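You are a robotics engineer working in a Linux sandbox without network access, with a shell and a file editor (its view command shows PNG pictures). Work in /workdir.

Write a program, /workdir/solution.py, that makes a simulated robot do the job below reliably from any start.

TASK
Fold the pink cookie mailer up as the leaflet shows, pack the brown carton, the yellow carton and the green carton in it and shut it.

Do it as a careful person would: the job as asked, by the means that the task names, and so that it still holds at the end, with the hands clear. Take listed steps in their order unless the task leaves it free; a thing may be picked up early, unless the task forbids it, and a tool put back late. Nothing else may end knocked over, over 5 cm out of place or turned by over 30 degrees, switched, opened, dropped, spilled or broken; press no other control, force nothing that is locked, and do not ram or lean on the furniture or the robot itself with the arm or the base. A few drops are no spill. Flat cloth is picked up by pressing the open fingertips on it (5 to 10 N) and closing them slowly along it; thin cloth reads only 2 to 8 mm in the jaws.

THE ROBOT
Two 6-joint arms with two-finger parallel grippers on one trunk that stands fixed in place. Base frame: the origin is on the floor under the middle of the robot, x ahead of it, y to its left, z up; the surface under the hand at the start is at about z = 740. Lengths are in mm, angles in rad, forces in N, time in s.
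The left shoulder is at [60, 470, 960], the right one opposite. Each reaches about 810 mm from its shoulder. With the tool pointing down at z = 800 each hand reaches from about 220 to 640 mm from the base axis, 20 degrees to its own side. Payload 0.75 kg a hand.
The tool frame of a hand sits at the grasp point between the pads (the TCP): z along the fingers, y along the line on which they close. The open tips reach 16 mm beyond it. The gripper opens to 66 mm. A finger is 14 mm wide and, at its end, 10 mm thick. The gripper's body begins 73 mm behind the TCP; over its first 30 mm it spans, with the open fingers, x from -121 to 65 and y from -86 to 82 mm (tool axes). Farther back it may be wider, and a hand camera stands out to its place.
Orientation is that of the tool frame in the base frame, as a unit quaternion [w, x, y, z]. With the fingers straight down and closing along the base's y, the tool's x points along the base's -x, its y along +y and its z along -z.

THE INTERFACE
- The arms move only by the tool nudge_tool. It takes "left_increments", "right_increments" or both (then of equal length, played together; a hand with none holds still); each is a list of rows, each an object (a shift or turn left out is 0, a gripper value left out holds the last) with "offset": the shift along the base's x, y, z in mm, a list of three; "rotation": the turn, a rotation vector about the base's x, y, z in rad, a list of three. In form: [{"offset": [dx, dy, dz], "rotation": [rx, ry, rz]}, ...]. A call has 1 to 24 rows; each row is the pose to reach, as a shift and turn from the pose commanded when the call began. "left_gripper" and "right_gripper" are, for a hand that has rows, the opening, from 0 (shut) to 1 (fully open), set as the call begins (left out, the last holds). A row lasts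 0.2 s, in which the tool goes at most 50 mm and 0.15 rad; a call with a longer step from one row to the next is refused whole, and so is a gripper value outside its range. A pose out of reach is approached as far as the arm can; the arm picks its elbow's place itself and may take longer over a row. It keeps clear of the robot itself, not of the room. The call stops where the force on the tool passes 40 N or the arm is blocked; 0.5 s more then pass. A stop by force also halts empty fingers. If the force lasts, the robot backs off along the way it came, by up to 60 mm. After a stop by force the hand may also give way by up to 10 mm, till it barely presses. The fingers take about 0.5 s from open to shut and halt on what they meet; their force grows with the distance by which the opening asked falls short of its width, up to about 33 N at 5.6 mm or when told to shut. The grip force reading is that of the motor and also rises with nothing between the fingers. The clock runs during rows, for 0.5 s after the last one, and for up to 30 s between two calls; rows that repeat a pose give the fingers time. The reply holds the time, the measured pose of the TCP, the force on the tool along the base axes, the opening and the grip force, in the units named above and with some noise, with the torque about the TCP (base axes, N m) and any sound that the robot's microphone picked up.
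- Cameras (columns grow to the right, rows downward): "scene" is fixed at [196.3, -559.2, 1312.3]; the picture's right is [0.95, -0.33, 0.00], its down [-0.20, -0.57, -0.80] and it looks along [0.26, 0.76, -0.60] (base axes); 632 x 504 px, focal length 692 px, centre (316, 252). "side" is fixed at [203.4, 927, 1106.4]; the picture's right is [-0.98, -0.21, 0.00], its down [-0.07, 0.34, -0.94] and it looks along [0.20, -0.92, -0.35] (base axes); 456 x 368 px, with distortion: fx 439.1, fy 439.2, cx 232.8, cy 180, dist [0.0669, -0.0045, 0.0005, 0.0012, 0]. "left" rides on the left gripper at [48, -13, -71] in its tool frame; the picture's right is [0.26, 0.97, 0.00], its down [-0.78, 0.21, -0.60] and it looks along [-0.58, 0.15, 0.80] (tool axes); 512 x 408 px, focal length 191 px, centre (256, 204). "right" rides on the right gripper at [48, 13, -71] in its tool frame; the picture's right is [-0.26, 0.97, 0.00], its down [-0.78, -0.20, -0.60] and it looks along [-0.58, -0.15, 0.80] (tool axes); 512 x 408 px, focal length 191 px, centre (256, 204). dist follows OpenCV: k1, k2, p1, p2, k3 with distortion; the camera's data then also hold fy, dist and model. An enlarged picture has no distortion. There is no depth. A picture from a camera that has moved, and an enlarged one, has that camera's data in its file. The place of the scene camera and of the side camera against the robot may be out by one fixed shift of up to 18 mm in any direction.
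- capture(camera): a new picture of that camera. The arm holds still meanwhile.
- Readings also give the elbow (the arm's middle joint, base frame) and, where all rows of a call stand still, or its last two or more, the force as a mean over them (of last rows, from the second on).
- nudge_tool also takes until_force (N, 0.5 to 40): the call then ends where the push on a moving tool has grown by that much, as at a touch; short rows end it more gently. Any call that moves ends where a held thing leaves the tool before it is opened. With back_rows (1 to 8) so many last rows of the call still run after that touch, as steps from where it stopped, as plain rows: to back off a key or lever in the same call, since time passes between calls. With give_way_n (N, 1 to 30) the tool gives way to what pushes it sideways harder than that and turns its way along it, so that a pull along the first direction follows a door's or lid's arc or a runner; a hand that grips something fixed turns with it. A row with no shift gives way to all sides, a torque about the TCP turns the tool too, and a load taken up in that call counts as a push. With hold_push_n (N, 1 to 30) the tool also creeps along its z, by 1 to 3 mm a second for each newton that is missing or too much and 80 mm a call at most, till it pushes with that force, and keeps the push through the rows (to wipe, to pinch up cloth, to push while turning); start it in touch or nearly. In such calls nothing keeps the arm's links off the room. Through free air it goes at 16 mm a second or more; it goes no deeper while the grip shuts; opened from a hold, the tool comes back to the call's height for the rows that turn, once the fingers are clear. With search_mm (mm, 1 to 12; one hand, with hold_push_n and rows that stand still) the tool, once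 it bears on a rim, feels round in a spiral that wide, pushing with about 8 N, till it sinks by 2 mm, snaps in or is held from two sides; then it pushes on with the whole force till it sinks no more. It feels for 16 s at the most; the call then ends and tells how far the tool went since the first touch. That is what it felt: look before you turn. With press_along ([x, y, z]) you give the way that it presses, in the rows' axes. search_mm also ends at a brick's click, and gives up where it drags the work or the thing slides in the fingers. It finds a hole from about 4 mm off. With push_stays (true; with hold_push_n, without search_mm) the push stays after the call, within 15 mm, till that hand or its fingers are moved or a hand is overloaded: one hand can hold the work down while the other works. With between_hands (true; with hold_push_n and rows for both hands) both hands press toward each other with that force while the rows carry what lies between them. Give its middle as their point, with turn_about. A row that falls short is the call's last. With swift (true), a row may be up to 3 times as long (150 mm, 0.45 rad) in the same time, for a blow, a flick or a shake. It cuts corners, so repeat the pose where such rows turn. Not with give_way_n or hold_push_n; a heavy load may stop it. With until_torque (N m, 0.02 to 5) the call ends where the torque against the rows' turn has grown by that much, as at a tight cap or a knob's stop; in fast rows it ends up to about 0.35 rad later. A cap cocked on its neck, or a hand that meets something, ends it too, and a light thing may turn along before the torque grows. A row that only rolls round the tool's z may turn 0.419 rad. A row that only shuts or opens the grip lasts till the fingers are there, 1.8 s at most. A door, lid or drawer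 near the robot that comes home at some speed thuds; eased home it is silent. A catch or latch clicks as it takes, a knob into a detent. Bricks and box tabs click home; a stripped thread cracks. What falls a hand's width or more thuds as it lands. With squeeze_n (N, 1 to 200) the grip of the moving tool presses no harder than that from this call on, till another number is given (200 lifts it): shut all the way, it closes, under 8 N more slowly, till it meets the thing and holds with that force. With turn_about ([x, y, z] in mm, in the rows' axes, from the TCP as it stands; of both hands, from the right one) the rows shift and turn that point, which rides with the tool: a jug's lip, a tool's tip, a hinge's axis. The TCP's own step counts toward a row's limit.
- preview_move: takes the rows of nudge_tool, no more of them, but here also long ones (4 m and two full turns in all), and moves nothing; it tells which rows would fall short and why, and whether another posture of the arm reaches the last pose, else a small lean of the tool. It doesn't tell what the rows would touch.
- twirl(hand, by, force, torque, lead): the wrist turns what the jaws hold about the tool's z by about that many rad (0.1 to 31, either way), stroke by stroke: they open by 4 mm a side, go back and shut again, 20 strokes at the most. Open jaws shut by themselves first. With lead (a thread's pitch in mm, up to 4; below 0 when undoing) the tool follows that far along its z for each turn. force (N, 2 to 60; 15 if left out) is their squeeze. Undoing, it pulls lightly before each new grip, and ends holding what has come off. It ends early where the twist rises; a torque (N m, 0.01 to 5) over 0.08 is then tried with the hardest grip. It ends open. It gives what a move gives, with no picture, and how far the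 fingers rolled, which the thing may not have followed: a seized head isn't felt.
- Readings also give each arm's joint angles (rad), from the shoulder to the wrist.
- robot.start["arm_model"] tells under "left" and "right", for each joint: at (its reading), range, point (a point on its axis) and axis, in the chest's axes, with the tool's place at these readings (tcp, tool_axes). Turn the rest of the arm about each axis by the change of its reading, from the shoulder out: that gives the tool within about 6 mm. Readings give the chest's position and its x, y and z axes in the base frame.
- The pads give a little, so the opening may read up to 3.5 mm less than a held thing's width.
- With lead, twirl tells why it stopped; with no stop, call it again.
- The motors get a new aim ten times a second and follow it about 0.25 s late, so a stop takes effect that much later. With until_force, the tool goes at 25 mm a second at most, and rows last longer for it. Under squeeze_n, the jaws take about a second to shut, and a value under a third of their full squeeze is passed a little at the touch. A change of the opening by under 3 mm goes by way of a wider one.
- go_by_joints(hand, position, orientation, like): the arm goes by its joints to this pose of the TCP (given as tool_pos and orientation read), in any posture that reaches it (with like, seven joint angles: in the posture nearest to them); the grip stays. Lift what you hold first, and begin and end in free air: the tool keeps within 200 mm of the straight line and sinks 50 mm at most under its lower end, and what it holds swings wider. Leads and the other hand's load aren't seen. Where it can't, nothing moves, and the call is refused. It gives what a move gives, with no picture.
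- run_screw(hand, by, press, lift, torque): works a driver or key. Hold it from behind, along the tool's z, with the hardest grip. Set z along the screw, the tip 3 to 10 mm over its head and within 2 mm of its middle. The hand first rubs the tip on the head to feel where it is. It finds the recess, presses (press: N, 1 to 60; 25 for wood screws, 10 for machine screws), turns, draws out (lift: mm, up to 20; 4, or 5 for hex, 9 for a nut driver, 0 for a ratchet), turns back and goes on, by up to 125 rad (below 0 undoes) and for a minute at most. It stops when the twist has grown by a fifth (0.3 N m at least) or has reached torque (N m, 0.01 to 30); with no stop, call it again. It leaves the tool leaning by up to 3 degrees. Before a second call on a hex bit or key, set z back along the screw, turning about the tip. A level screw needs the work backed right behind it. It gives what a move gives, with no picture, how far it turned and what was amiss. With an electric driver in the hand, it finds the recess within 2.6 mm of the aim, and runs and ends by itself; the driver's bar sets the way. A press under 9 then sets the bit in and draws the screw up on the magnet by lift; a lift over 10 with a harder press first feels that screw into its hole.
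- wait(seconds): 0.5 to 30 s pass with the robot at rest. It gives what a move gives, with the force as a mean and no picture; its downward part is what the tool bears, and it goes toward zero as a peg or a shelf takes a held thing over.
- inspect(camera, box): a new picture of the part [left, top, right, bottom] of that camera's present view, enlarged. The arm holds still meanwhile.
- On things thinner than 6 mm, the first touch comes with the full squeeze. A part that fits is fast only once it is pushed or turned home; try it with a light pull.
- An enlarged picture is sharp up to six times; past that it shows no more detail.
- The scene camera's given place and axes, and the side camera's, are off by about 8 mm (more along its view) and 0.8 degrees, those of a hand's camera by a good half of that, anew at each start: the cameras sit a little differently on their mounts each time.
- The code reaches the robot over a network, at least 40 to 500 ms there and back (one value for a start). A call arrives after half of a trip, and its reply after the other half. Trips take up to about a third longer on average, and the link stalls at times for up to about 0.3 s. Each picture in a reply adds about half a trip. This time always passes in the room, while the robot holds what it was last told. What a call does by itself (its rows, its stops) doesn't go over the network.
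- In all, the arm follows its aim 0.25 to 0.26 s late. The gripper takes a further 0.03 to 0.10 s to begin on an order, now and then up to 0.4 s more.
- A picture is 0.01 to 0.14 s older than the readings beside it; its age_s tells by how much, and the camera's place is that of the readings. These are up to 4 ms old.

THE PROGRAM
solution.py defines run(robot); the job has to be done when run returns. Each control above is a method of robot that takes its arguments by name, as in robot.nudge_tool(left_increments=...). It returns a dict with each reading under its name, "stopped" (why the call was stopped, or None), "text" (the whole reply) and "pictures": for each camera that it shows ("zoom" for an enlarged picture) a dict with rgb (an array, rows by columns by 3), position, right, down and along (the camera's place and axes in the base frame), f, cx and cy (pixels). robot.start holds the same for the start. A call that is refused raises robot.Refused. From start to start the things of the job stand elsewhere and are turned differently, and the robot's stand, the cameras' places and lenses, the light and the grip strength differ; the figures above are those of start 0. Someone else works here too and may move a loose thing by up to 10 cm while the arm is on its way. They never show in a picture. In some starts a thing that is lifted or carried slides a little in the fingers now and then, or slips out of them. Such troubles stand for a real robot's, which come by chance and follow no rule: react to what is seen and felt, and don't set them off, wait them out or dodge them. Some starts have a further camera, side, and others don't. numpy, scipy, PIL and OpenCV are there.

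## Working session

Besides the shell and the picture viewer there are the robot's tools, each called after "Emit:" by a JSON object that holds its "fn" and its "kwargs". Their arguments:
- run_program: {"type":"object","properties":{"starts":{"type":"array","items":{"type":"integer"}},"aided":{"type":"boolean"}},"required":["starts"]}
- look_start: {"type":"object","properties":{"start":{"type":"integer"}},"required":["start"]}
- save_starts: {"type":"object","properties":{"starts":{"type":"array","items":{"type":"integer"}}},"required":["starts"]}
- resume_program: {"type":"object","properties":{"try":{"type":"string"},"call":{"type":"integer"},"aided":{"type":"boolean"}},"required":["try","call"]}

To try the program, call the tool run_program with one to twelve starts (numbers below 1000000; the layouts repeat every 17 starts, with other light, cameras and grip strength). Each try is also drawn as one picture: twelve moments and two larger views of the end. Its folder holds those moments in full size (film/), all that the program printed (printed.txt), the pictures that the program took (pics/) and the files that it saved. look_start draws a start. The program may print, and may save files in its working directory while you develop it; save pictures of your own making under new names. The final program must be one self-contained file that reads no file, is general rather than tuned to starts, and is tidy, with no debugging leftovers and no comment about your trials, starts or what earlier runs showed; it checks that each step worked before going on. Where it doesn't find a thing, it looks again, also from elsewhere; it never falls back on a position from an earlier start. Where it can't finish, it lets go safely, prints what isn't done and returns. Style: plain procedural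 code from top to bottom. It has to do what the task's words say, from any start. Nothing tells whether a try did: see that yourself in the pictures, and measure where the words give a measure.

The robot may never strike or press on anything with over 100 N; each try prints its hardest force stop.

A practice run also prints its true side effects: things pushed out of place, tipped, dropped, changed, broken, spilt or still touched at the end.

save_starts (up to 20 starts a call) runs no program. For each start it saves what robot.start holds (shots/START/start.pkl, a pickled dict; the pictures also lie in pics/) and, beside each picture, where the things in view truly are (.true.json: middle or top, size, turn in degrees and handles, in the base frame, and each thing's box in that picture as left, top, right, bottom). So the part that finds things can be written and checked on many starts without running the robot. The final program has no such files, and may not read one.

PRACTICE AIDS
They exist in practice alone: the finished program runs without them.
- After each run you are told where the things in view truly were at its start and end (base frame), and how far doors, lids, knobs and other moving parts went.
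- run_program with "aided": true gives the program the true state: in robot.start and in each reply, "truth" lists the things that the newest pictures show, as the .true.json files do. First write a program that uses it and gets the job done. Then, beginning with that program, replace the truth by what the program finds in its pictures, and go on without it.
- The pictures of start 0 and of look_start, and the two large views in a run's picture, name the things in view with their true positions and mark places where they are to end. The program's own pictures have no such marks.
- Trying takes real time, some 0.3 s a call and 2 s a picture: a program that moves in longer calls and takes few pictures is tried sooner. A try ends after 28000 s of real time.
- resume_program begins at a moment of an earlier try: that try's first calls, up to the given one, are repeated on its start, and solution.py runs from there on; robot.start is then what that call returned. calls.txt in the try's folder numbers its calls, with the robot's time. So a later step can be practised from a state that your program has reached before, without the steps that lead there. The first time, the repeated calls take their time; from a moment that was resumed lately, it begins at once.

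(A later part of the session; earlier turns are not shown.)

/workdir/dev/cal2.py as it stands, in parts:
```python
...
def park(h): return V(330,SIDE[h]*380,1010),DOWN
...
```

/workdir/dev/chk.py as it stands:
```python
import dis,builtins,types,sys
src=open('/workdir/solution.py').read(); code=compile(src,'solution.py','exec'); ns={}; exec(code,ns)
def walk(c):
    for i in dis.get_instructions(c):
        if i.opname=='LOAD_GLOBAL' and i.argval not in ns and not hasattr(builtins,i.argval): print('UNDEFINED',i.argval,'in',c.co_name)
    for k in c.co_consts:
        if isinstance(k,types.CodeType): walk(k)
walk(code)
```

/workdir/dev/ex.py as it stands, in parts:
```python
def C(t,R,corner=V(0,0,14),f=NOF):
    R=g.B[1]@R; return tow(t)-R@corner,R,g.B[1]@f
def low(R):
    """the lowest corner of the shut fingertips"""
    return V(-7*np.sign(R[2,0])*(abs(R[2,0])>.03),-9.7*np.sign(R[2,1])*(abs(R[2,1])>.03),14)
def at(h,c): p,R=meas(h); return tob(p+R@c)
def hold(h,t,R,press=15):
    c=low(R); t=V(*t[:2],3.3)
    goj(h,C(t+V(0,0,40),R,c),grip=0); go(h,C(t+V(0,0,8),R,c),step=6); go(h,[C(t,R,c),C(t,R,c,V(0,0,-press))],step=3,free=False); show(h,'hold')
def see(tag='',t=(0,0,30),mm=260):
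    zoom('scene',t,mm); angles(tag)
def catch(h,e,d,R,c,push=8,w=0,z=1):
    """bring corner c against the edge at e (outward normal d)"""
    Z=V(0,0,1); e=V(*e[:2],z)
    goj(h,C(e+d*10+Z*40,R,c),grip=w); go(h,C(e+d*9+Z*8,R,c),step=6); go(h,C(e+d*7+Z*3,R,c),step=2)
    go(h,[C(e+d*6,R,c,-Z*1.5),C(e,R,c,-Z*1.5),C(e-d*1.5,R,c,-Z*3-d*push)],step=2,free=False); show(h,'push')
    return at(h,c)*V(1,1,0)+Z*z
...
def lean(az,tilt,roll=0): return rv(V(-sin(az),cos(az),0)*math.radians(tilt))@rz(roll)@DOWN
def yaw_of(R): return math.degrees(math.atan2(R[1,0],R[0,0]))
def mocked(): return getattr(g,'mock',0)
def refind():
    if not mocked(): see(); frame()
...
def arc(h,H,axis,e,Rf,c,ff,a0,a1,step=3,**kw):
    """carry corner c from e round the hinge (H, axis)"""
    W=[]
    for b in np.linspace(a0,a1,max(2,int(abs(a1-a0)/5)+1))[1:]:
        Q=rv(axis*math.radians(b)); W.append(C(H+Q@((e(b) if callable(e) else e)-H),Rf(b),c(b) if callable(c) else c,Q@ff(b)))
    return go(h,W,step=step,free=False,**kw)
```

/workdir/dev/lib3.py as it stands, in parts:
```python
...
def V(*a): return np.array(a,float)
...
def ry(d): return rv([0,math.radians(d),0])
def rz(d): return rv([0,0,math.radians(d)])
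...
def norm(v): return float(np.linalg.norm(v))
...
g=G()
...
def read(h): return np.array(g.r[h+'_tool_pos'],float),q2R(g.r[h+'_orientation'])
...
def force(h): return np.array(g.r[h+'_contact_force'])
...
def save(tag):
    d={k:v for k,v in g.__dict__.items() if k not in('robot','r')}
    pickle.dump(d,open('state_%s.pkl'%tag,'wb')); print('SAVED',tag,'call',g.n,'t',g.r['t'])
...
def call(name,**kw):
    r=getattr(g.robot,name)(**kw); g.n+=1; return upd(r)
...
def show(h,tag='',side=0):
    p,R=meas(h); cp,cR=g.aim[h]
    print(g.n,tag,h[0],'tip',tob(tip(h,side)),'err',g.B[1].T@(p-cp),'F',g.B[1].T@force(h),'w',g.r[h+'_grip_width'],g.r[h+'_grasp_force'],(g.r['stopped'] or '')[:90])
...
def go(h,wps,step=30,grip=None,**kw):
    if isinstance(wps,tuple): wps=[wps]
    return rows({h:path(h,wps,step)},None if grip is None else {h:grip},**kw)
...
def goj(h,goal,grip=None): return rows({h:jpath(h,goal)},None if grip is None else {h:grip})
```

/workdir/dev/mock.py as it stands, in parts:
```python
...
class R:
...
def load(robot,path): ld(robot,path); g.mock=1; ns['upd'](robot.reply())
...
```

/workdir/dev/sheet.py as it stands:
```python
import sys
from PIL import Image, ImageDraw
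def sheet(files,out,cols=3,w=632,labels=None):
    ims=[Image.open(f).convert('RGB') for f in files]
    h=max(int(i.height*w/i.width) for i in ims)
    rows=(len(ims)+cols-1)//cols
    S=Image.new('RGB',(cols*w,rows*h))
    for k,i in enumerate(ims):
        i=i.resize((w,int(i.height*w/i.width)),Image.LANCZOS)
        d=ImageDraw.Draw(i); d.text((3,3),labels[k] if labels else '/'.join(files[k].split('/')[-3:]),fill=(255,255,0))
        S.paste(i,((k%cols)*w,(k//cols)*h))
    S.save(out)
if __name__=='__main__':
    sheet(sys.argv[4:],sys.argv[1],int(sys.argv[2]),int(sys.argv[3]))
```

```bash
cd /workdir/dev; cat ex.py; cat e.py; cat model.py; cat mk.sh sh.sh
```

```text
def C(t,R,corner=V(0,0,14),f=NOF):
    R=g.B[1]@R; return tow(t)-R@corner,R,g.B[1]@f
def low(R):
    """the lowest corner of the shut fingertips"""
    return V(-7*np.sign(R[2,0])*(abs(R[2,0])>.03),-9.7*np.sign(R[2,1])*(abs(R[2,1])>.03),14)
def at(h,c): p,R=meas(h); return tob(p+R@c)
def hold(h,t,R,press=15):
    c=low(R); t=V(*t[:2],3.3)
    goj(h,C(t+V(0,0,40),R,c),grip=0); go(h,C(t+V(0,0,8),R,c),step=6); go(h,[C(t,R,c),C(t,R,c,V(0,0,-press))],step=3,free=False); show(h,'hold')
def see(tag='',t=(0,0,30),mm=260):
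    zoom('scene',t,mm); angles(tag)
def catch(h,e,d,R,c,push=8,w=0,z=1):
    """bring corner c against the edge at e (outward normal d)"""
    Z=V(0,0,1); e=V(*e[:2],z)
    goj(h,C(e+d*10+Z*40,R,c),grip=w); go(h,C(e+d*9+Z*8,R,c),step=6); go(h,C(e+d*7+Z*3,R,c),step=2)
    go(h,[C(e+d*6,R,c,-Z*1.5),C(e,R,c,-Z*1.5),C(e-d*1.5,R,c,-Z*3-d*push)],step=2,free=False); show(h,'push')
    return at(h,c)*V(1,1,0)+Z*z
Z=V(0,0,1)
def lean(az,tilt,roll=0): return rv(V(-sin(az),cos(az),0)*math.radians(tilt))@rz(roll)@DOWN
def yaw_of(R): return math.degrees(math.atan2(R[1,0],R[0,0]))
def mocked(): return getattr(g,'mock',0)
def refind():
    if not mocked(): see(); frame()
def drag(h,spot,x,y,yaw,press=8):
    R=lean(0,0,0); t=V(*spot,3.5); g.what='drag'
    goj(h,C(t+Z*40,R),grip=66); go(h,C(t+Z*8,R),step=6); go(h,[C(t,R),C(t,R,f=-Z*press)],step=3,free=False); show(h,'press')
    (p0,R0),a0=g.B,yaw_of(g.B[1]); p1=V(x,y,p0[2]); W=[]
    for k in np.linspace(0,1,6)[1:]: g.B=(p0+(p1-p0)*k,rz(a0+(yaw-a0)*k)); W.append(C(t,R,f=-Z*press))
    go(h,W,step=8,free=False); show(h,'dragged'); go(h,[C(t,R),C(t+Z*8,R)],step=4,free=False); go(h,C(t+Z*70,R))
def arc(h,H,axis,e,Rf,c,ff,a0,a1,step=3,**kw):
    """carry corner c from e round the hinge (H, axis)"""
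    W=[]
    for b in np.linspace(a0,a1,max(2,int(abs(a1-a0)/5)+1))[1:]:
        Q=rv(axis*math.radians(b)); W.append(C(H+Q@((e(b) if callable(e) else e)-H),Rf(b),c(b) if callable(c) else c,Q@ff(b)))
    return go(h,W,step=step,free=False,**kw)
def main(robot):
    load(robot,'/workdir/runs/031_start12/state_cal.pkl'); g.leaf=650
    drag('left',(80,0),290,140,0); goj('left',park('left')); refind(); save('flat')
    hold('right',V(30,20,5),lean(-115,42,65),15); refind()
    h='left'; d=V(1,0,0); e=V(259.6,30,0); R=ry(-3)@lean(90,15,-90); H=V(51.4,0,1.5)
    c=V(-7,33*np.sign(R[0,1]),14); c[0]=low(R)[0]; print(c,R@c)
    e=catch(h,e,d,R,c,5,66,1.5); print(e,at(h,c))
    a0=0
    for a in (2,5,10,20,30,45,60,75):
        arc(h,H,V(0,-1,0),lambda b:e-d*min(b*.2,8),lambda b:R,c,lambda b:-d*5+Z*min(1.5,.3+b*.05),a0,a); a0=a
        r=(at(h,c)-H); print(a,at(h,c),'at %.1f r %.1f'%(math.degrees(math.atan2(r[2],r[0])),norm(r[::2])),g.B[1].T@force(h)); see('',(100,0,50),200)
        if a>=10 and g.T['back wall']['now']<a*.2 and not mocked(): break
    show('right'); p,R=g.aim[h]; go(h,(p+g.B[1]@V(60,0,0),R),step=5); go(h,(p+g.B[1]@V(60,100,60),R)); see('',(100,0,50),200); call('wait',seconds=10); see('',(100,0,50),200)
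import cv2
T_CARD=2.7
def mirror(pts): return pts+[(u,-v) for u,v in pts[::-1]]
def build_panels():
    """name -> (parent, point on the crease, crease axis, outline) in the flat blank's frame"""
    ear=[(54.3,90),(54.3,133.3),(58.2,137.2),(90.9,137.2),(105.3,111.7),(106.8,90)]
    P={'base':(None,None,None,mirror([(-51.4,93.2),(51.4,93.2)])),
       'front':('base',(-51.4,0),(0,1),mirror([(-51.4,90),(-108.8,90),(-108.8,10.5),(-101,7.5),(-98,0)])),
       'back':('base',(51.4,0),(0,-1),mirror([(51.4,90),(109.4,90)])),
       'lid':('back',(109.4,0),(0,-1),mirror([(109.4,82.6),(201.3,82.6),(201.4,84),(208.8,84)])),
       'tuck':('lid',(208.8,0),(0,-1),mirror([(208.8,78.4),(237,78.4),(244.8,77.2),(253.8,71.2),(257.7,65.2),(259.6,56.8)]))}
    for n,s in (('L',1),('R',-1)):
        f=lambda pts,k=1:[(k*u,s*v) for u,v in pts]
        P['fear'+n]=('front',(0,s*90),(s,0),f(ear,-1))
        P['bear'+n]=('back',(0,s*90),(s,0),f(ear))
        P['wing'+n]=('lid',(0,s*82.2),(s,0),f([(111.6,82.6),(113.7,93.7),(119.7,104.2),(130.2,114.7),(141.6,123.7),(153.3,131.2),(183.9,131.2),(201.3,84),(201.3,82.6)]))
        P['outer'+n]=('base',(0,s*93.2),(s,0),f([(-51.4,93.2),(-52.5,99.7),(-52.5,151.6),(52.5,151.6),(52.5,99.7),(51.4,93.2)]))
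        P['top'+n]=('outer'+n,(0,s*151.4),(s,0),f([(-48.3,151.6),(-48,158.3),(48,158.3),(48.3,151.6)]))
        P['inner'+n]=('top'+n,(0,s*158.3),(s,0),f([(-48,158.3),(-45,213.3),(-9,213.3),(-7.5,216.3),(7.5,216.3),(9,213.3),(45,213.3),(48,158.3)]))
    return P
PANELS=build_panels()
def panel_frames(ang):
    F={'base':(np.eye(3),np.zeros(3))}
    for n,(par,pt,ax,_) in PANELS.items():
        if par:
            R0,t0=F[par]; o=V(*pt,T_CARD/2); Q=rv(V(*ax,0)*math.radians(ang.get(n,0)))
            F[n]=(R0@Q,t0+R0@(o-Q@o))
    return F
def rim_points(step=5):
    """points on the cut edges of the flat blank: (panel, point, outward normal)"""
    out=[]; polys={n:np.array(p[3],np.float32) for n,p in PANELS.items()}
    for n,poly in polys.items():
        for a,b in zip(poly,np.roll(poly,-1,0)):
            L=np.linalg.norm(b-a)
            if L<5: continue
            nr=V(b[1]-a[1],a[0]-b[0])/L
            if cv2.pointPolygonTest(poly,tuple(map(float,(a+b)/2+nr*.3)),False)>0: nr=-nr
            k=max(1,int(L/step))
            for i in range(k):
                p=a+(b-a)*(i+.5)/k
                if all(cv2.pointPolygonTest(o,tuple(map(float,p+nr*1.)),False)<0 for o in polys.values()):
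                    slit=any(cv2.pointPolygonTest(o,tuple(map(float,p+nr*5.)),False)>0 for o in polys.values())
                    out.append((n,V(*p,T_CARD),V(*nr,0),slit))
    return out
RIM=rim_points()
def magenta(rgb):
    f=rgb.astype(np.float32); return f[...,0]+f[...,2]-2*f[...,1]
def sample(im,q): return cv2.remap(im,(q[...,0]-.5).astype(np.float32),(q[...,1]-.5).astype(np.float32),cv2.INTER_LINEAR,borderMode=cv2.BORDER_REPLICATE)
#!/bin/bash
cd /workdir/dev; cat "$@" > /workdir/solution.py; python3 chk.py
#!/bin/bash
# sheet of the pictures of the newest (or given) run: sh.sh cols width [run] [pattern]
cd /workdir; d=${3:-$(ls -d runs/*/ | tail -1)}; python3 dev/sheet.py v/a.png ${1:-4} ${2:-400} $(ls $d/pics/*${4:-}*.png | grep -v '/000_' | tail -${5:-24})
```

```bash
cd /workdir/dev; cat coll.py mock.py; cat cal2.py; sed -i 's/(2,5,10,20,30,45,60,75)/(2,5,10,20,30,45)/' e.py; ./mk.sh lib3.py model.py vis1.py cal2.py coll.py ex.py e.py; python3 mock.py | tail -20
```

```text
def hand_boxes(h,w):
    B=[]
    for s in (1,-1):
        for z0,z1,x0,x1,t in ((0,14,-9,8,9.7),(-15,0,-15,11,13),(-32,-15,-22,15,19),(-57,-32,-30,27,27),(-73,-57,-22,20,27)):
            B.append(('tip' if z1==14 else 'finger',(x0,min(s*w/2,s*(w/2+t)),z0),(x1,max(s*w/2,s*(w/2+t)),z1)))
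    y=-13*SIDE[h]
    return B+[('rail',(-24,-82,-97),(20,82,-73)),('plate',(-42,-82,-101),(32,82,-95)),('cam',(20,y-13,-93),(65,y+13,-68)),('d405',(-121,-23,-138),(-68,23,-93)),('mount',(-70,-20,-136),(-40,20,-112)),('body',(-44,-24,-132),(16,24,-86)),('wrist',(-32,-32,-235),(32,32,-130))]
def box_points(lo,hi,step=9):
    ax=[np.linspace(a,b,max(2,math.ceil((b-a)/step)+1)) for a,b in zip(lo,hi)]; X=np.stack(np.meshgrid(*ax),-1).reshape(-1,3)
    return X[((X==lo)|(X==hi)).sum(1)>=2]
_HP={}
def hand_points(h,w):
    k=(h,round(w))
    if k not in _HP:
        B=hand_boxes(h,w); X=[box_points(np.array(b[1],float),np.array(b[2],float)) for b in B]; _HP[k]=(np.vstack(X),np.concatenate([[b[0]]*len(x) for b,x in zip(B,X)]))
    return _HP[k]
def to_boxes(X,B):
    lo=np.array([b[1] for b in B]); hi=np.array([b[2] for b in B]); d=np.maximum(lo-X[:,None],X[:,None]-hi)
    return np.linalg.norm(np.maximum(d,0),axis=2)+np.minimum(d.max(2),0)
_PP={}
for n_,p_ in PANELS.items():
    poly_=np.array(p_[3],np.float32); lo_,hi_=poly_.min(0),poly_.max(0)
    pts_=[(u,v) for u in np.arange(lo_[0]+3,hi_[0],6) for v in np.arange(lo_[1]+3,hi_[1],6) if cv2.pointPolygonTest(poly_,(float(u),float(v)),False)>0]
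    pts_+=[tuple(x) for a,b in zip(poly_,np.roll(poly_,-1,0)) for x in np.linspace(a,b,max(2,int(norm(a-b)/4)))]
    _PP[n_]=np.c_[np.array(pts_),np.full(len(pts_),1.2)]
def clearance(pose,w,ang,only=None):
    """pose: hand -> (p,R). Returns {pair: distance}"""
    out={}; F=panel_frames(ang); W={}
    for h in pose:
        X,N=hand_points(h,w[h]); W[h]=X@pose[h][1].T+pose[h][0]
    for h in pose:
        if only and h not in only: continue
        X,N=hand_points(h,w[h]); p,R=pose[h]; B=hand_boxes(h,w[h]); o=OTHER[h]; m=N!='tip'
        i=W[h][m][:,2].argmin()
        if N[m][i]!='finger' or W[h][m][i,2]<741: out[h[0]+':'+N[m][i]+'-table']=W[h][m][i,2]-742.5
        d=to_boxes(W[h],[('',(-200,-560,775),(187,560,848))])[:,0]; out[h[0]+':'+N[d.argmin()]+'-stand']=d.min()
        d=(getattr(g,'leaf',600)+(W[h][:,2]-740)*.25-W[h][:,0]); out[h[0]+':'+N[d.argmin()]+'-leaflet']=d.min()
        if o in pose:
            for a,b in ((h,o),(o,h)):
                Bb=hand_boxes(b,w[b]); d=to_boxes((W[a]-pose[b][0])@pose[b][1],Bb); i,j=np.unravel_index(d.argmin(),d.shape); nm={a:hand_points(a,w[a])[1][i],b:Bb[j][0]}
                k='l:%s-r:%s'%(nm['left'],nm['right']); out[k]=min(out.get(k,99),d.min())
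        for n,X in _PP.items():
            d=to_boxes((tow(X@F[n][0].T+F[n][1])-p)@R,B).min(0)-1.2
            for j in np.where(d<6)[0]:
                if abs(F[n][0][2,2])>.999 and F[n][1][2]<1 and B[j][0] in('tip','finger'): continue
                k=h[0]+':'+B[j][0]+'-'+n; out[k]=min(out.get(k,99),d[j])
    return out
def vet(ps):
    n=max(len(v) for v in ps.values()); worst={}; ang=getattr(g,'ang',{}); A=getattr(g,'ang_path',None); g.ang_path=None
    for i in sorted(set(np.linspace(0,n-1,min(n,14)).round().astype(int))):
        pose={h:(ps[h][min(i,len(ps[h])-1)][:2] if h in ps else g.aim[h]) for h in H2}
        for k,d in clearance(pose,g.w,ang|(A((i+1)/n) if A else {}),ps).items():
            if d<(12 if '-r:' in k or 'stand' in k or 'leaflet' in k else 6 if 'table' in k else 3) and d<worst.get(k,(99,))[0]: worst[k]=(d,i)
    if A: g.ang=ang|A(1)
    if worst: print('   VET',g.n,getattr(g,'what',''),' '.join('%s %.0f@%d/%d'%(k,d,i,n) for k,(d,i) in worst.items()))
    for h,v in ps.items():
        q=g.q[h]; rg=g.range[h]
        for i,w in enumerate(v):
            q2=tik(h,w[0],w[1],q)
            if norm(tfk(h,q2)[0]-w[0])>.5 or (q2<rg[:,0]+.05).any() or (q2>rg[:,1]-.05).any() or q2[2]<.2 or np.abs(q2-q).max()>.35: print('   REACH',g.n,getattr(g,'what',''),h,i,n,np.round(q2,2).tolist()); break
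            q=q2
_rows=rows
def rows(ps,grip=None,**kw):
    if grip: g.w.update(grip)
    if getattr(g,'mock',0): vet(ps)
    return _rows(ps,grip,**kw)
"""Runs solution.py on an ideal kinematic robot: only for vetting paths."""
import sys,pickle,numpy as np
ns={}; exec(compile(open('/workdir/solution.py').read(),'solution.py','exec'),ns); g=ns['g']; g.mock=1
from scipy.spatial.transform import Rotation as Rot
class R:
    Refused=Exception
    def __init__(s): s.start=pickle.load(open('/workdir/shots/12/start.pkl','rb')); s.t=0
    def reply(s):
        r=dict(s.start); r['text']=''; r['t']=s.t
        for h in ns['H2']:
            q=ns['tik'](h,*g.aim[h],g.q[h]); p,M=ns['fk'](h,q); x,y,z,w=Rot.from_matrix(M).as_quat()
            r[h+'_tool_pos']=p; r[h+'_orientation']=[w,x,y,z]; r[h+'_joint angles']=np.insert(q,2,0); r[h+'_grip_width']=g.w[h]
        return r
    def nudge_tool(s,**k): s.t+=.9+.2*len(k.get('left_increments') or k['right_increments']); return s.reply()
    def inspect(s,**k): s.t+=.4; return s.reply()
    capture=wait=go_by_joints=inspect
import os; os.chdir('/tmp'); r=R()
ld=ns['load']
def load(robot,path): ld(robot,path); g.mock=1; ns['upd'](robot.reply())
ns['load']=load; ns['show']=ns['angles']=lambda *a,**k:None
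ns['main'](r); print('mock time %.0f s, calls %d'%(r.t,g.n))
def finger_marks(w):
    X=[];T=[];N=[]
    for s in (1,-1):
        a=V(4.9,s*(w/2+1.2),15); b=V(4.9,s*w/2,15); d=V(-4.9,s*w/2,15)
        for P0,P1 in ((a+V(*FS[:2],-1)*[1,s,1]*11,a),(b,d),(d,d+V(*FS[2:],-1)*[1,s,1]*16)):
            t=(P1-P0)/np.linalg.norm(P1-P0)
            for k in np.linspace(.08,.92,10): X.append(P0+(P1-P0)*k); T.append(t); N.append(X[-1]-V(0,s*(w/2+3.5),6))
    return np.array(X),np.array(T),np.array(N)
def blank_hits(c,R,t,span):
    M=pinkness(c['rgb']); Y=c['rgb'].astype(np.float32).mean(2)
    dark=Y<.45*np.median(Y[M>.06]) if (M>.06).any() else Y<60
    dark=cv2.dilate(cv2.morphologyEx(dark.astype(np.uint8),cv2.MORPH_OPEN,np.ones((9,9))),np.ones((5,5))).astype(np.float32)
    X=PT@R.T+t; q,n=image_normals(c,X,TG@R.T,NR@R.T); off,st,before=edge_hits(M,q,n,span); tgt=q+n*off[:,None]
    ok=in_view(c,X,q)&(st>.025)&(before>.04)&(sample(dark,tgt[None])[0]<.5)
    return PT[ok],n[ok],tgt[ok]
def finger_hits(c,p,R,w):
    o=finger_offset(c,p,R,w)[0]; X,T,N=finger_marks(w); z=c['f']/190
    Y=-cv2.GaussianBlur(c['rgb'].astype(np.float32).mean(2),(0,0),.7)
    W=(X+o)@R.T+p; q,n=image_normals(c,W,T@R.T,N@R.T); off,st,_=edge_hits(Y,q,n,z); ok=(st>12)&in_view(c,W,q)
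    return X[ok],n[ok]/z,(q+n*off[:,None])[ok]
SIG=np.r_[.015,.015,.015,.05,.05,.08,5,5,5,.01,.01,.01,1,1,1.5]
def bundle(views):
    t0,R0=g.B
    def res(x):
        out=[x[:15]/SIG*.7,x[15:30]/SIG*.7,x[30:]/V(50,50,2,20)*.7]; Rb=rz(x[33])@R0; tb=t0+x[30:33]
        for v in views:
            k=x[:15] if v['h']=='left' else x[15:30]; c=hand_cam(v['h'],v['q'],v['c'],k); X,n,tgt=v['hits']
            t,R=tfk(v['h'],v['q'],k) if v['fing'] else (tb,Rb)
            out.append(((proj(c,X@R.T+t)-tgt)*n).sum(1)*(1 if v['fing'] else .5))
        return np.concatenate(out)
    r=least_squares(res,np.r_[g.k['left'],g.k['right'],0,0,0,0],loss='soft_l1',f_scale=.5,x_scale=np.r_[SIG,SIG,10,10,2,1],max_nfev=25); x=r.x
    g.k={'left':x[:15],'right':x[15:30]}; g.B=(t0+x[30:33],rz(x[33])@R0)
    for h in H2: g.aim[h]=meas(h)
    print('bundle',np.median(abs(r.fun))*2,x[30:]); [print('  ',k[:6]*1000,k[6:9],k[9:12]*1000,k[12:]) for k in g.k.values()]
def snap(h,box=None):
    r=cap(h) if box is None else call('inspect',camera=h,box=box)
    return hand_cam(h,jq(h),list(r['pictures'].values())[0],g.k[h])
def feasible(h,p,R,q=None,m=.12):
    q=tik(h,p,R,g.q[h] if q is None else q); rg=g.range[h]
    return norm(tfk(h,q)[0]-p)<.2 and (q>rg[:,0]+m).all() and (q<rg[:,1]-m).all() and q[2]>.3
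def park(h): return V(330,SIDE[h]*380,1010),DOWN
def calibrate():
    rng=np.random.default_rng(1); views=[]
    for h in H2:
        s=SIDE[h]; go(OTHER[h],park(OTHER[h])); go(h,(V(330,s*100+30,960),DOWN))
        for tilt,lean,roll in [(0,0,0),(40,10,40),(15,-30,85),(-20,10,60),(10,-40,0),(45,-15,-40),(15,15,-85),(-15,-25,-50)]:
            for tries in range(2000):
                j=rng.normal(size=3)*tries/30
                R=rx(-s*(tilt+j[0]))@ry(lean+j[1])@rz(s*roll+j[2])@DOWN
                p=g.B[0]+V(rng.uniform(-80,100),s*rng.uniform(-80,220),rng.uniform(100,140))
                pts=[p+R@V(x,y,z) for x,y,z in [(-125,0,-110),(-125,0,-150),(65,0,-70),(0,90,-73),(0,-90,-73),(0,0,-220),(0,33,15),(0,-33,15)]]
                if any(a[2]<800 or (a[0]<230 and a[2]<890) or a[0]>590 for a in pts): continue
                c=p+R@g.mount[h][0]; d=R@V(-.3,s*.08,.95); hit=tob(c+d*(740-c[2])/d[2])
                if -50<hit[0]<150 and abs(hit[1])<130 and solve(h,p,R) is not None and solve(h,p,R)[4]>.3: break
            goj(h,(p,R)); c=snap(h); q=jq(h); b=fit_flat(c,g.B[1],g.B[0])
            if b: views.append(dict(h=h,q=q,c=c,fing=0,hits=blank_hits(c,b[0],b[1],1.5)))
            if tilt in (0,10): views.append(dict(h=h,q=q,c=c,fing=1,hits=finger_hits(c,*meas(h),g.r[h+'_grip_width'])))
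        c=snap(h,[170,120,345,260]); views.append(dict(h=h,q=jq(h),c=c,fing=1,hits=finger_hits(c,*meas(h),g.r[h+'_grip_width'])))
        goj(h,(V(330,s*100+30,960),DOWN))
    bundle(views)
def overlay(c,name,ang={},hands=()):
    im=cv2.resize(c['rgb'],None,fx=2,fy=2,interpolation=cv2.INTER_CUBIC)[...,::-1].copy(); F=panel_frames(ang)
    def poly(X,col):
        X=np.concatenate([np.linspace(a,b,max(2,int(norm(a-b)/3))) for a,b in zip(X,np.roll(X,-1,0))]); ok=(X-c['position'])@c['along']>10
        for q in proj(c,X[ok])*2: cv2.circle(im,(int(np.clip(q[0],-9,9999)),int(np.clip(q[1],-9,9999))),1,col,-1)
    for n,p in PANELS.items(): poly(tow(np.array([V(*a,T_CARD) for a in p[3]])@F[n][0].T+F[n][1]),(0,255,0))
    for h in hands:
        p,R=meas(h); w=g.r[h+'_grip_width']/2
        for s in (1,-1): poly(np.array([V(7,s*w,13.8),V(-7,s*w,13.8),V(-7,s*(w+9.7),13.8),V(7,s*(w+9.7),13.8)])@R.T+p,(0,255,255))
    cv2.imwrite('ov_%s.png'%name,im)
SAVED flat call 51 t 16.9
[ 7. 33. 14.] [ 33.8   3.1 -13.6]
[258.1  30.    1.5] [258.1  30.    1.5]
2 [257.6  30.    8.7] at 2.0 r 206.3 [-0.4  0.1  0.5]
5 [256.3  30.   19.4] at 5.0 r 205.7 [-0.4  0.1  0.5]
10 [253.  30.  37.] at 10.0 r 204.7 [-0.4  0.1  0.5]
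20 [241.9  30.   70.8] at 20.0 r 202.7 [-0.4  0.1  0.5]
30 [225.2  30.  101.8] at 30.0 r 200.7 [-0.4  0.1  0.5]
45 [191.9  30.  142. ] at 45.0 r 198.7 [-0.4  0.1  0.5]
mock time 61 s, calls 75
```

Emit:
{"fn": "resume_program", "kwargs": {"try": "031_start12", "call": 44, "aided": true}}

```text
start 12: the program ran to its end; ended at 187 s after 27 calls; force stops 0; side effects: order box is still touched; picture: runs/041_start12/film.png
truly, at the start (base frame, mm): pink cookie mailer middle [359.0, 110.0, 741.0], turned -81.0 degrees; brown carton middle [499.0, -126.0, 754.0], turned -180.0 degrees; pink cookie mailer inside top [363.0, 111.0, 743.0], turned -81.0 degrees; yellow carton middle [381.0, -163.0, 754.0], turned 39.0 degrees; green carton middle [273.0, -218.0, 754.0], turned 24.0 degrees; orange star disc middle [368.0, -436.0, 760.0], turned -90.0 degrees; blue clover disc middle [448.0, -436.0, 760.0], turned -90.0 degrees; pink cookie mailer right inner wall middle [386.0, -74.0, 741.0], turned to -0.0 degrees (shut 90.0, open 0.0); wooden disc rest middle [368.0, -436.0, 749.0], turned -90.0 degrees; yellow flower disc middle [288.0, -436.0, 760.0], turned -90.0 degrees; pink cookie mailer right wall top middle [382.0, -43.0, 741.0], turned to -0.0 degrees (shut 90.0, open 0.0); pink cookie mailer front wall middle [279.0, 99.0, 741.0], turned to 0.0 degrees (shut 90.0, open 0.0); red press knob middle [543.0, -436.0, 754.0], turned -90.0 degrees; pink cookie mailer left front ear middle [264.0, 210.0, 741.0], turned to -0.0 degrees (shut 90.0, open 0.0); pink cookie mailer right outer wall middle [377.0, -11.0, 741.0], turned to -0.0 degrees (shut 90.0, open 0.0); pink cookie mailer right front ear middle [297.0, -12.0, 741.0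], turned to -0.0 degrees (shut 90.0, open 0.0)
truly, at the end (base frame, mm): pink cookie mailer middle [318.0, 122.0, 741.0], turned -82.0 degrees; brown carton middle [499.0, -126.0, 754.0], turned -180.0 degrees; pink cookie mailer inside top [322.0, 122.0, 743.0], turned -82.0 degrees; yellow carton middle [381.0, -163.0, 754.0], turned 39.0 degrees; green carton middle [273.0, -218.0, 754.0], turned 24.0 degrees; pink cookie mailer back wall middle [397.0, 133.0, 741.0], turned to 0.0 degrees (shut 90.0, open 0.0); pink cookie mailer front wall middle [238.0, 110.0, 742.0], turned to 0.0 degrees (shut 90.0, open 0.0); pink cookie mailer left back ear middle [379.0, 244.0, 742.0], turned to 0.1 degrees (shut 90.0, open 0.0); pink cookie mailer left outer wall middle [300.0, 243.0, 742.0], turned to 0.0 degrees (shut 90.0, open 0.0); pink cookie mailer lid middle [475.0, 145.0, 742.0], turned to -0.0 degrees (shut 90.0, open 0.0); pink cookie mailer right back ear middle [412.0, 22.0, 742.0], turned to 0.1 degrees (shut 90.0, open 0.0); pink cookie mailer right outer wall middle [335.0, 0.0, 741.0], turned to 0.0 degrees (shut 90.0, open 0.0); pink cookie mailer left wall top middle [295.0, 275.0, 742.0], turned to 0.0 degrees (shut 90.0, open 0.0); pink cookie mailer left front ear middle [223.0, 221.0, 742.0], turned to 0.0 degrees (shut 90.0, open 0.0); pink cookie mailer left lid wing middle [461.0, 247.0, 742.0], turned to 0.1 degrees (shut 90.0, open 0.0); pink cookie mailer right front ear middle [256.0, -1.0, 742.0], turned to 0.0 degrees (shut 90.0, open 0.0)
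truly, parts that move: pink cookie mailer right inner wall turns from 90 (shut) to 0 (open) degrees: -0 at the start, -0 to -0 on the way, -0 at the end; pink cookie mailer right wall top turns from 90 (shut) to 0 (open) degrees: -0 at the start, -0 to -0 on the way, -0 at the end; pink cookie mailer front wall turns from 90 (shut) to 0 (open) degrees: 0 at the start, 0 to 0 on the way, 0 at the end; pink cookie mailer left front ear turns from 90 (shut) to 0 (open) degrees: -0 at the start, -0 to -0 on the way, 0 at the end; pink cookie mailer right outer wall turns from 90 (shut) to 0 (open) degrees: -0 at the start, -0 to -0 on the way, 0 at the end; pink cookie mailer right front ear turns from 90 (shut) to 0 (open) degrees: -0 at the start, -0 to -0 on the way, 0 at the end; pink cookie mailer left inner wall turns from 90 (shut) to 0 (open) degrees: -0 at the start, -0 to -0 on the way, 0 at the end; pink cookie mailer left wall top turns from 90 (shut) to 0 (open) degrees: -0 at the start, -0 to -0 on the way, 0 at the end
47 press l tip [79.8 -0.1  2.8] err [-0.2 -0.1 -0.7] F [ 2.  -3.4 12.4] w 65.6 0.2 
48 dragged l tip [81.5  1.3  2.6] err [ 1.5  1.3 -0.9] F [ 5.8 -3.5  2.8] w 65.9 0.1 
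52  ANG  [318.0, 122.0, 742.0] 8.0 0
SAVED flat call 52 t 142.8
55 hold r tip [31.1 25.   7.9] err [-1.   0.3 -0. ] F [ 3.7  3.9 15.5] w 0.0 25.6 
56  ANG  [318.0, 122.0, 741.0] 8.0 0
[ 7. 33. 14.] [ 33.8   3.1 -13.6]
60 push l tip [229.5  23.6   6.3] err [4.3 0.4 4.7] F [11.9 -1.   8.6] w 64.7 0.1 
[262.5  30.5   1.5] [262.5  30.5   6.5]
2 [255.9  25.9   8.3] at 1.9 r 204.6 [-1.4  1.  -2.6]
62  ANG  [318.0, 122.0, 741.0] 8.0 0
5 [253.9  26.8  15.3] at 3.9 r 203.0 [ 5.1 -3.1 -3. ]
64  ANG  [318.0, 122.0, 741.0] 8.0 0
10 [249.8  25.8  32.7] at 8.9 r 200.8 [ 4.9 -4.4 -2.9]
66  ANG  [318.0, 122.0, 741.0] 8.0 0
66  r tip [31.1 25.3  8.3] err [-1.1  0.6  0.4] F [ 2.1  2.2 17.2] w 0.0 25.5 
69  ANG  [318.0, 122.0, 741.0] 8.0 0
71  ANG  [318.0, 122.0, 741.0] 8.0 0
```

View /workdir/runs/041_start12/film.png

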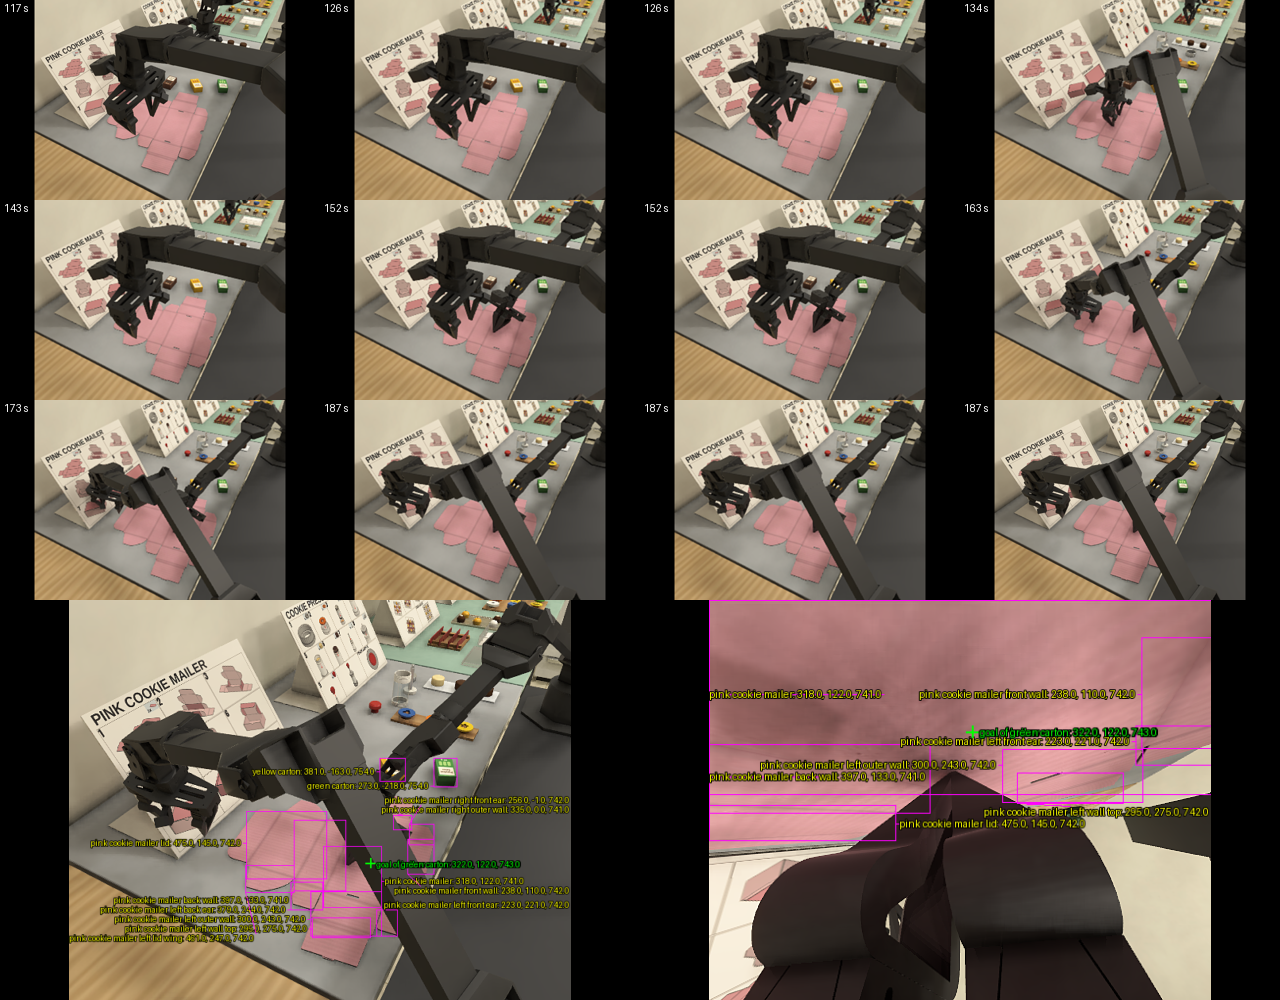

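```bash
cd /workdir; ls runs/041_start12/film runs/041_start12/pics; python3 dev/sheet.py v/a.png 2 640 runs/041_start12/film/*04*.png runs/041_start12/film/*05*.png; cat runs/041_start12/calls.txt | sed -n 44,54p | cut -c1-200
```

```text
runs/041_start12/film:
00_117s.png
01_126s.png
02_126s.png
03_134s.png
04_143s.png
05_152s.png
06_152s.png
07_163s.png
08_173s.png
09_187s.png
10_187s.png
11_187s.png

runs/041_start12/pics:
071_zoom.json
071_zoom.png
076_zoom.json
076_zoom.png
083_zoom.json
083_zoom.png
085_zoom.json
085_zoom.png
087_zoom.json
087_zoom.png
091_zoom.json
091_zoom.png
094_zoom.json
094_zoom.png
44 126.0 s nudge_tool
45 129.7 s nudge_tool
46 131.9 s nudge_tool
47 133.7 s nudge_tool
48 136.8 s nudge_tool
49 138.4 s nudge_tool
50 139.9 s nudge_tool
51 142.8 s nudge_tool
52 143.3 s inspect
53 147.5 s nudge_tool
54 149.6 s nudge_tool
```

```bash
cd /workdir; python3 dev/sheet.py v/a.png 2 640 runs/041_start12/film/03*.png runs/041_start12/pics/071_zoom.png
```

```text
(no output)
```

View /workdir/v/a.png

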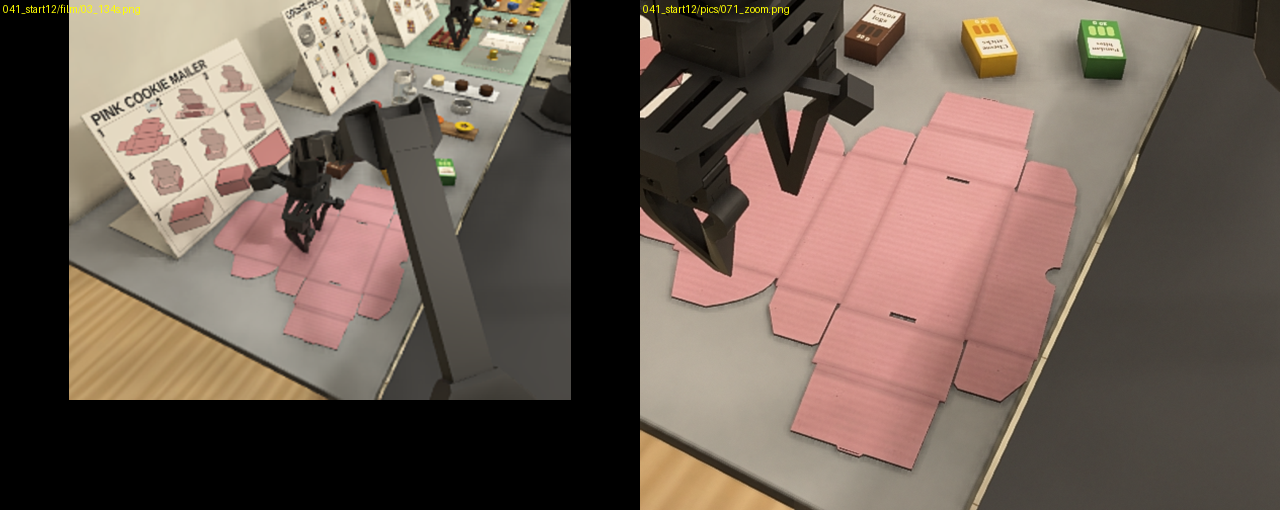

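```bash
cd /workdir/dev; cat > e.py <<'E'
def main(robot):
    load(robot,'/workdir/runs/041_start12/state_flat.pkl'); g.leaf=650
    hold('right',V(10,0,5),lean(-120,42,65),15); refind()
    h='left'; d=V(1,0,0); e=V(259.6,30,0); R=ry(4)@lean(90,15,-90); H=V(51.4,0,1.5)
    c=V(-7,33*np.sign(R[0,1]),14); c[0]=low(R)[0]; print(c,R@c)
    e=catch(h,e,d,R,c,5,66,1.5); print(e,at(h,c))
    a0=0
    for a in (2,5,10,20,30,45,55):
        arc(h,H,V(0,-1,0),lambda b:e-d*min(b*.2,8),lambda b:R,c,lambda b:-d*5+Z*min(1.5,.3+b*.05),a0,a); a0=a
        r=(at(h,c)-H); print(a,at(h,c),'at %.1f r %.1f'%(math.degrees(math.atan2(r[2],r[0])),norm(r[::2])),g.B[1].T@force(h)); see('',(100,0,50),200)
        if a>=10 and g.T['back wall']['now']<a*.2 and not mocked(): break
    save('up');show('right'); p,R=g.aim[h]; go(h,(p+g.B[1]@V(40,0,0),R),step=5); go(h,(p+g.B[1]@V(40,140,60),R)); see('',(100,0,50),200); call('wait',seconds=10); see('',(100,0,50),200)
E
./mk.sh lib3.py model.py vis1.py cal2.py coll.py ex.py e.py; python3 mock.py | grep -E 'VET|REACH|mock|Err'
```

```text
mock time 48 s, calls 78
```

Emit:
{"fn": "resume_program", "kwargs": {"try": "041_start12", "call": 52, "aided": true}}

```text
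start 12: the program ran to its end; ended at 194 s after 23 calls; force stops 0; side effects: order box is still touched; picture: runs/042_start12/film.png
truly, at the start (base frame, mm): pink cookie mailer middle [359.0, 110.0, 741.0], turned -81.0 degrees; brown carton middle [499.0, -126.0, 754.0], turned -180.0 degrees; pink cookie mailer inside top [363.0, 111.0, 743.0], turned -81.0 degrees; yellow carton middle [381.0, -163.0, 754.0], turned 39.0 degrees; green carton middle [273.0, -218.0, 754.0], turned 24.0 degrees; orange star disc middle [368.0, -436.0, 760.0], turned -90.0 degrees; blue clover disc middle [448.0, -436.0, 760.0], turned -90.0 degrees; pink cookie mailer right inner wall middle [386.0, -74.0, 741.0], turned to -0.0 degrees (shut 90.0, open 0.0); wooden disc rest middle [368.0, -436.0, 749.0], turned -90.0 degrees; yellow flower disc middle [288.0, -436.0, 760.0], turned -90.0 degrees; pink cookie mailer right wall top middle [382.0, -43.0, 741.0], turned to -0.0 degrees (shut 90.0, open 0.0); pink cookie mailer front wall middle [279.0, 99.0, 741.0], turned to 0.0 degrees (shut 90.0, open 0.0); red press knob middle [543.0, -436.0, 754.0], turned -90.0 degrees; pink cookie mailer left front ear middle [264.0, 210.0, 741.0], turned to -0.0 degrees (shut 90.0, open 0.0); pink cookie mailer right outer wall middle [377.0, -11.0, 741.0], turned to -0.0 degrees (shut 90.0, open 0.0); pink cookie mailer right front ear middle [297.0, -12.0, 741.0], turned to -0.0 degrees (shut 90.0, open 0.0)
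truly, at the end (base frame, mm): pink cookie mailer middle [320.0, 120.0, 741.0], turned -81.0 degrees; brown carton middle [499.0, -126.0, 754.0], turned -180.0 degrees; pink cookie mailer inside top [324.0, 120.0, 743.0], turned -81.0 degrees; yellow carton middle [381.0, -163.0, 754.0], turned 39.0 degrees; green carton middle [273.0, -218.0, 754.0], turned 24.0 degrees; pink cookie mailer back wall middle [399.0, 132.0, 741.0], turned to 0.0 degrees (shut 90.0, open 0.0); pink cookie mailer front wall middle [240.0, 108.0, 742.0], turned to 0.0 degrees (shut 90.0, open 0.0); pink cookie mailer right outer wall middle [338.0, -1.0, 741.0], turned to 0.0 degrees (shut 90.0, open 0.0); pink cookie mailer right back ear middle [415.0, 21.0, 742.0], turned to 0.0 degrees (shut 90.0, open 0.0); pink cookie mailer left outer wall middle [301.0, 241.0, 741.0], turned to 0.0 degrees (shut 90.0, open 0.0); pink cookie mailer left back ear middle [381.0, 243.0, 742.0], turned to 0.1 degrees (shut 90.0, open 0.0); pink cookie mailer right front ear middle [258.0, -3.0, 742.0], turned to 0.0 degrees (shut 90.0, open 0.0); pink cookie mailer lid middle [477.0, 144.0, 744.0], turned to 3.3 degrees (shut 90.0, open 0.0); pink cookie mailer right wall top middle [343.0, -33.0, 742.0], turned to -0.0 degrees (shut 90.0, open 0.0); pink cookie mailer left front ear middle [225.0, 219.0, 742.0], turned to 0.0 degrees (shut 90.0, open 0.0); pink cookie mailer left wall top middle [296.0, 273.0, 742.0], turned to 0.0 degrees (shut 90.0, open 0.0)
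truly, parts that move: pink cookie mailer right inner wall turns from 90 (shut) to 0 (open) degrees: -0 at the start, -0 to -0 on the way, -0 at the end; pink cookie mailer right wall top turns from 90 (shut) to 0 (open) degrees: -0 at the start, -0 to -0 on the way, -0 at the end; pink cookie mailer front wall turns from 90 (shut) to 0 (open) degrees: 0 at the start, 0 to 0 on the way, 0 at the end; pink cookie mailer left front ear turns from 90 (shut) to 0 (open) degrees: -0 at the start, -0 to -0 on the way, 0 at the end; pink cookie mailer right outer wall turns from 90 (shut) to 0 (open) degrees: -0 at the start, -0 to -0 on the way, 0 at the end; pink cookie mailer right front ear turns from 90 (shut) to 0 (open) degrees: -0 at the start, -0 to -0 on the way, 0 at the end; pink cookie mailer left inner wall turns from 90 (shut) to 0 (open) degrees: -0 at the start, -0 to -0 on the way, 0 at the end; pink cookie mailer left wall top turns from 90 (shut) to 0 (open) degrees: -0 at the start, -0 to -0 on the way, 0 at the end
55 hold r tip [20.3  0.1  7.8] err [-0.5 -0.4 -0.7] F [ 3.4  3.4 15. ] w 0.0 25.9 
56  ANG  [321.0, 120.0, 741.0] 9.0 0
[ 7. 33. 14.] [ 31.8   3.1 -17.6]
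60 push l tip [226.6  24.1   5. ] err [ 1.3  0.8 -0.6] F [11.1 -1.8  3.8] w 65.7 0.0 
[259.4  30.8   1.5] [259.4  30.8   0.8]
2 [259.1  31.3   8.9] at 2.1 r 207.8 [ 4.6  1.1 -2.8]
62  ANG bw=1 lid=1 [320.0, 120.0, 741.0] 9.0 0
5 [257.8  31.   19.8] at 5.1 r 207.2 [10.7 -4.9 -2.3]
64  ANG bw=3 lid=3 [320.0, 120.0, 741.0] 9.0 0
10 [255.1  31.   38.4] at 10.3 r 207.0 [11.2 -3.7 -1.8]
66  ANG bw=6 lid=6 tf=2 [320.0, 120.0, 741.0] 9.0 0
20 [244.4  30.7  72.4] at 20.2 r 205.6 [10.8 -2.9 -1. ]
68  ANG bw=10 lid=12 tf=4 [320.0, 120.0, 741.0] 9.0 0
30 [221.   27.1 103.1] at 30.9 r 197.7 [ 5.2 -4.4 -0.8]
70  ANG lid=3 [320.0, 120.0, 741.0] 9.0 0
SAVED up call 70 t 176.9
70  r tip [16.4  1.7  7.2] err [-1.6 -0.8 -1.2] F [ 1.6  3.8 17.2] w 0.0 26.2 
73  ANG lid=3 [320.0, 120.0, 741.0] 9.0 0
75  ANG lid=3 [320.0, 120.0, 741.0] 9.0 0
```

```bash
cd /workdir/dev; cat > e.py <<'E'
def drag2(h,spot,x,y,yaw,press=15,n=3):
    R=lean(0,0,0); t=V(*spot,3.5); g.what='drag'
    goj(h,C(t+Z*40,R),grip=66); go(h,C(t+Z*8,R),step=6); go(h,[C(t,R),C(t,R,f=-Z*press)],step=3,free=False); show(h,'press'); print(g.r[h+'_wrist_torque']); 
    (p0,R0),a0=g.B,yaw_of(g.B[1]); p1=V(x,y,p0[2])
    for k in np.linspace(0,1,n+1)[1:]:
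        g.B=(p0+(p1-p0)*k,rz(a0+(yaw-a0)*k)); go(h,C(t,R,f=-Z*press),step=6,free=False); show(h,'dragged'); print(g.B[0],yaw_of(g.B[1]),g.r[h+'_wrist_torque']); see()
    go(h,[C(t,R),C(t+Z*8,R)],step=4,free=False); go(h,C(t+Z*70,R))
def main(robot):
    load(robot,'/workdir/runs/041_start12/state_flat.pkl'); g.leaf=650
    drag2('left',(20,30),375,60,0,15,4); goj('left',park('left')); refind(); save('work')
    hold('right',V(25,-35,5),lean(-70,42,110),15); refind()
    h='left'; d=V(-1,0,0); e=V(-108.8,40,0); R=ry(-4)@lean(90,15,-90); H=V(-51.4,0,1.5)
    c=V(low(R)[0],-33*np.sign(R[0,1]),14); print(c,R@c)
    e=catch(h,e,d,R,c,7,66,1.5); print(e,at(h,c))
    a0=0
    for a in (8,16,25,35,45):
        arc(h,H,V(0,1,0),lambda b:e,lambda b:ry(-min(b*.8,30))@R,c,lambda b:-d*7+Z*min(3.5,.5+b*.15),a0,a); a0=a
        r=(at(h,c)-H); print(a,at(h,c),'at %.1f r %.1f'%(math.degrees(math.atan2(r[2],-r[0])),norm(r[::2])),g.B[1].T@force(h)); see('',(-50,0,30),150)
    save('up')
E
./mk.sh lib3.py model.py vis1.py cal2.py coll.py ex.py e.py; python3 mock.py | grep -E 'VET|REACH|mock|Err'
```

```text
   VET 75 drag l:plate-stand 5@3/4
   VET 77 drag l:plate-stand 0@1/4 l:rail-stand -3@3/4
   VET 79 drag l:plate-stand -8@5/6
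   VET 81 drag l:rail-stand -7@0/4 l:plate-stand -4@3/4
mock time 54 s, calls 83
```

```bash
cd /workdir/dev; python3 - <<'E'
s=open('e.py').read()
s=s.replace("for a in (8,16,25,35,45):","for a in (8,20,40,60,75,90):").replace("lambda b:ry(-min(b*.8,30))@R,c,lambda b:-d*7+Z*min(3.5,.5+b*.15)","lambda b:R,c,lambda b:-d*7*(1-b/150)+Z*min(3.5,.5+b*.15)*(1-b/150)").replace("lambda b:e,","lambda b:e+d*-min(b*.1,6),")
s=s.replace("V(25,-35,5),lean(-70,42,110)","V(10,-30,5),lean(-90,50,90)").replace("V(-108.8,40,0)","V(-108.8,45,0)").replace("lean(90,15,-90)","lean(90,25,-90)")
s+="""    p,R=g.aim[h]; go(h,(p+g.B[1]@V(-40,0,0),R),step=4); see('',(-50,0,30),150); call('wait',seconds=10); see('',(-50,0,30),150)
"""
open('e.py','w').write(s)
E
./mk.sh lib3.py model.py vis1.py cal2.py coll.py ex.py e.py; python3 mock.py | grep -E 'VET|REACH|mock|Err'
```

```text
mock time 62 s, calls 89
```

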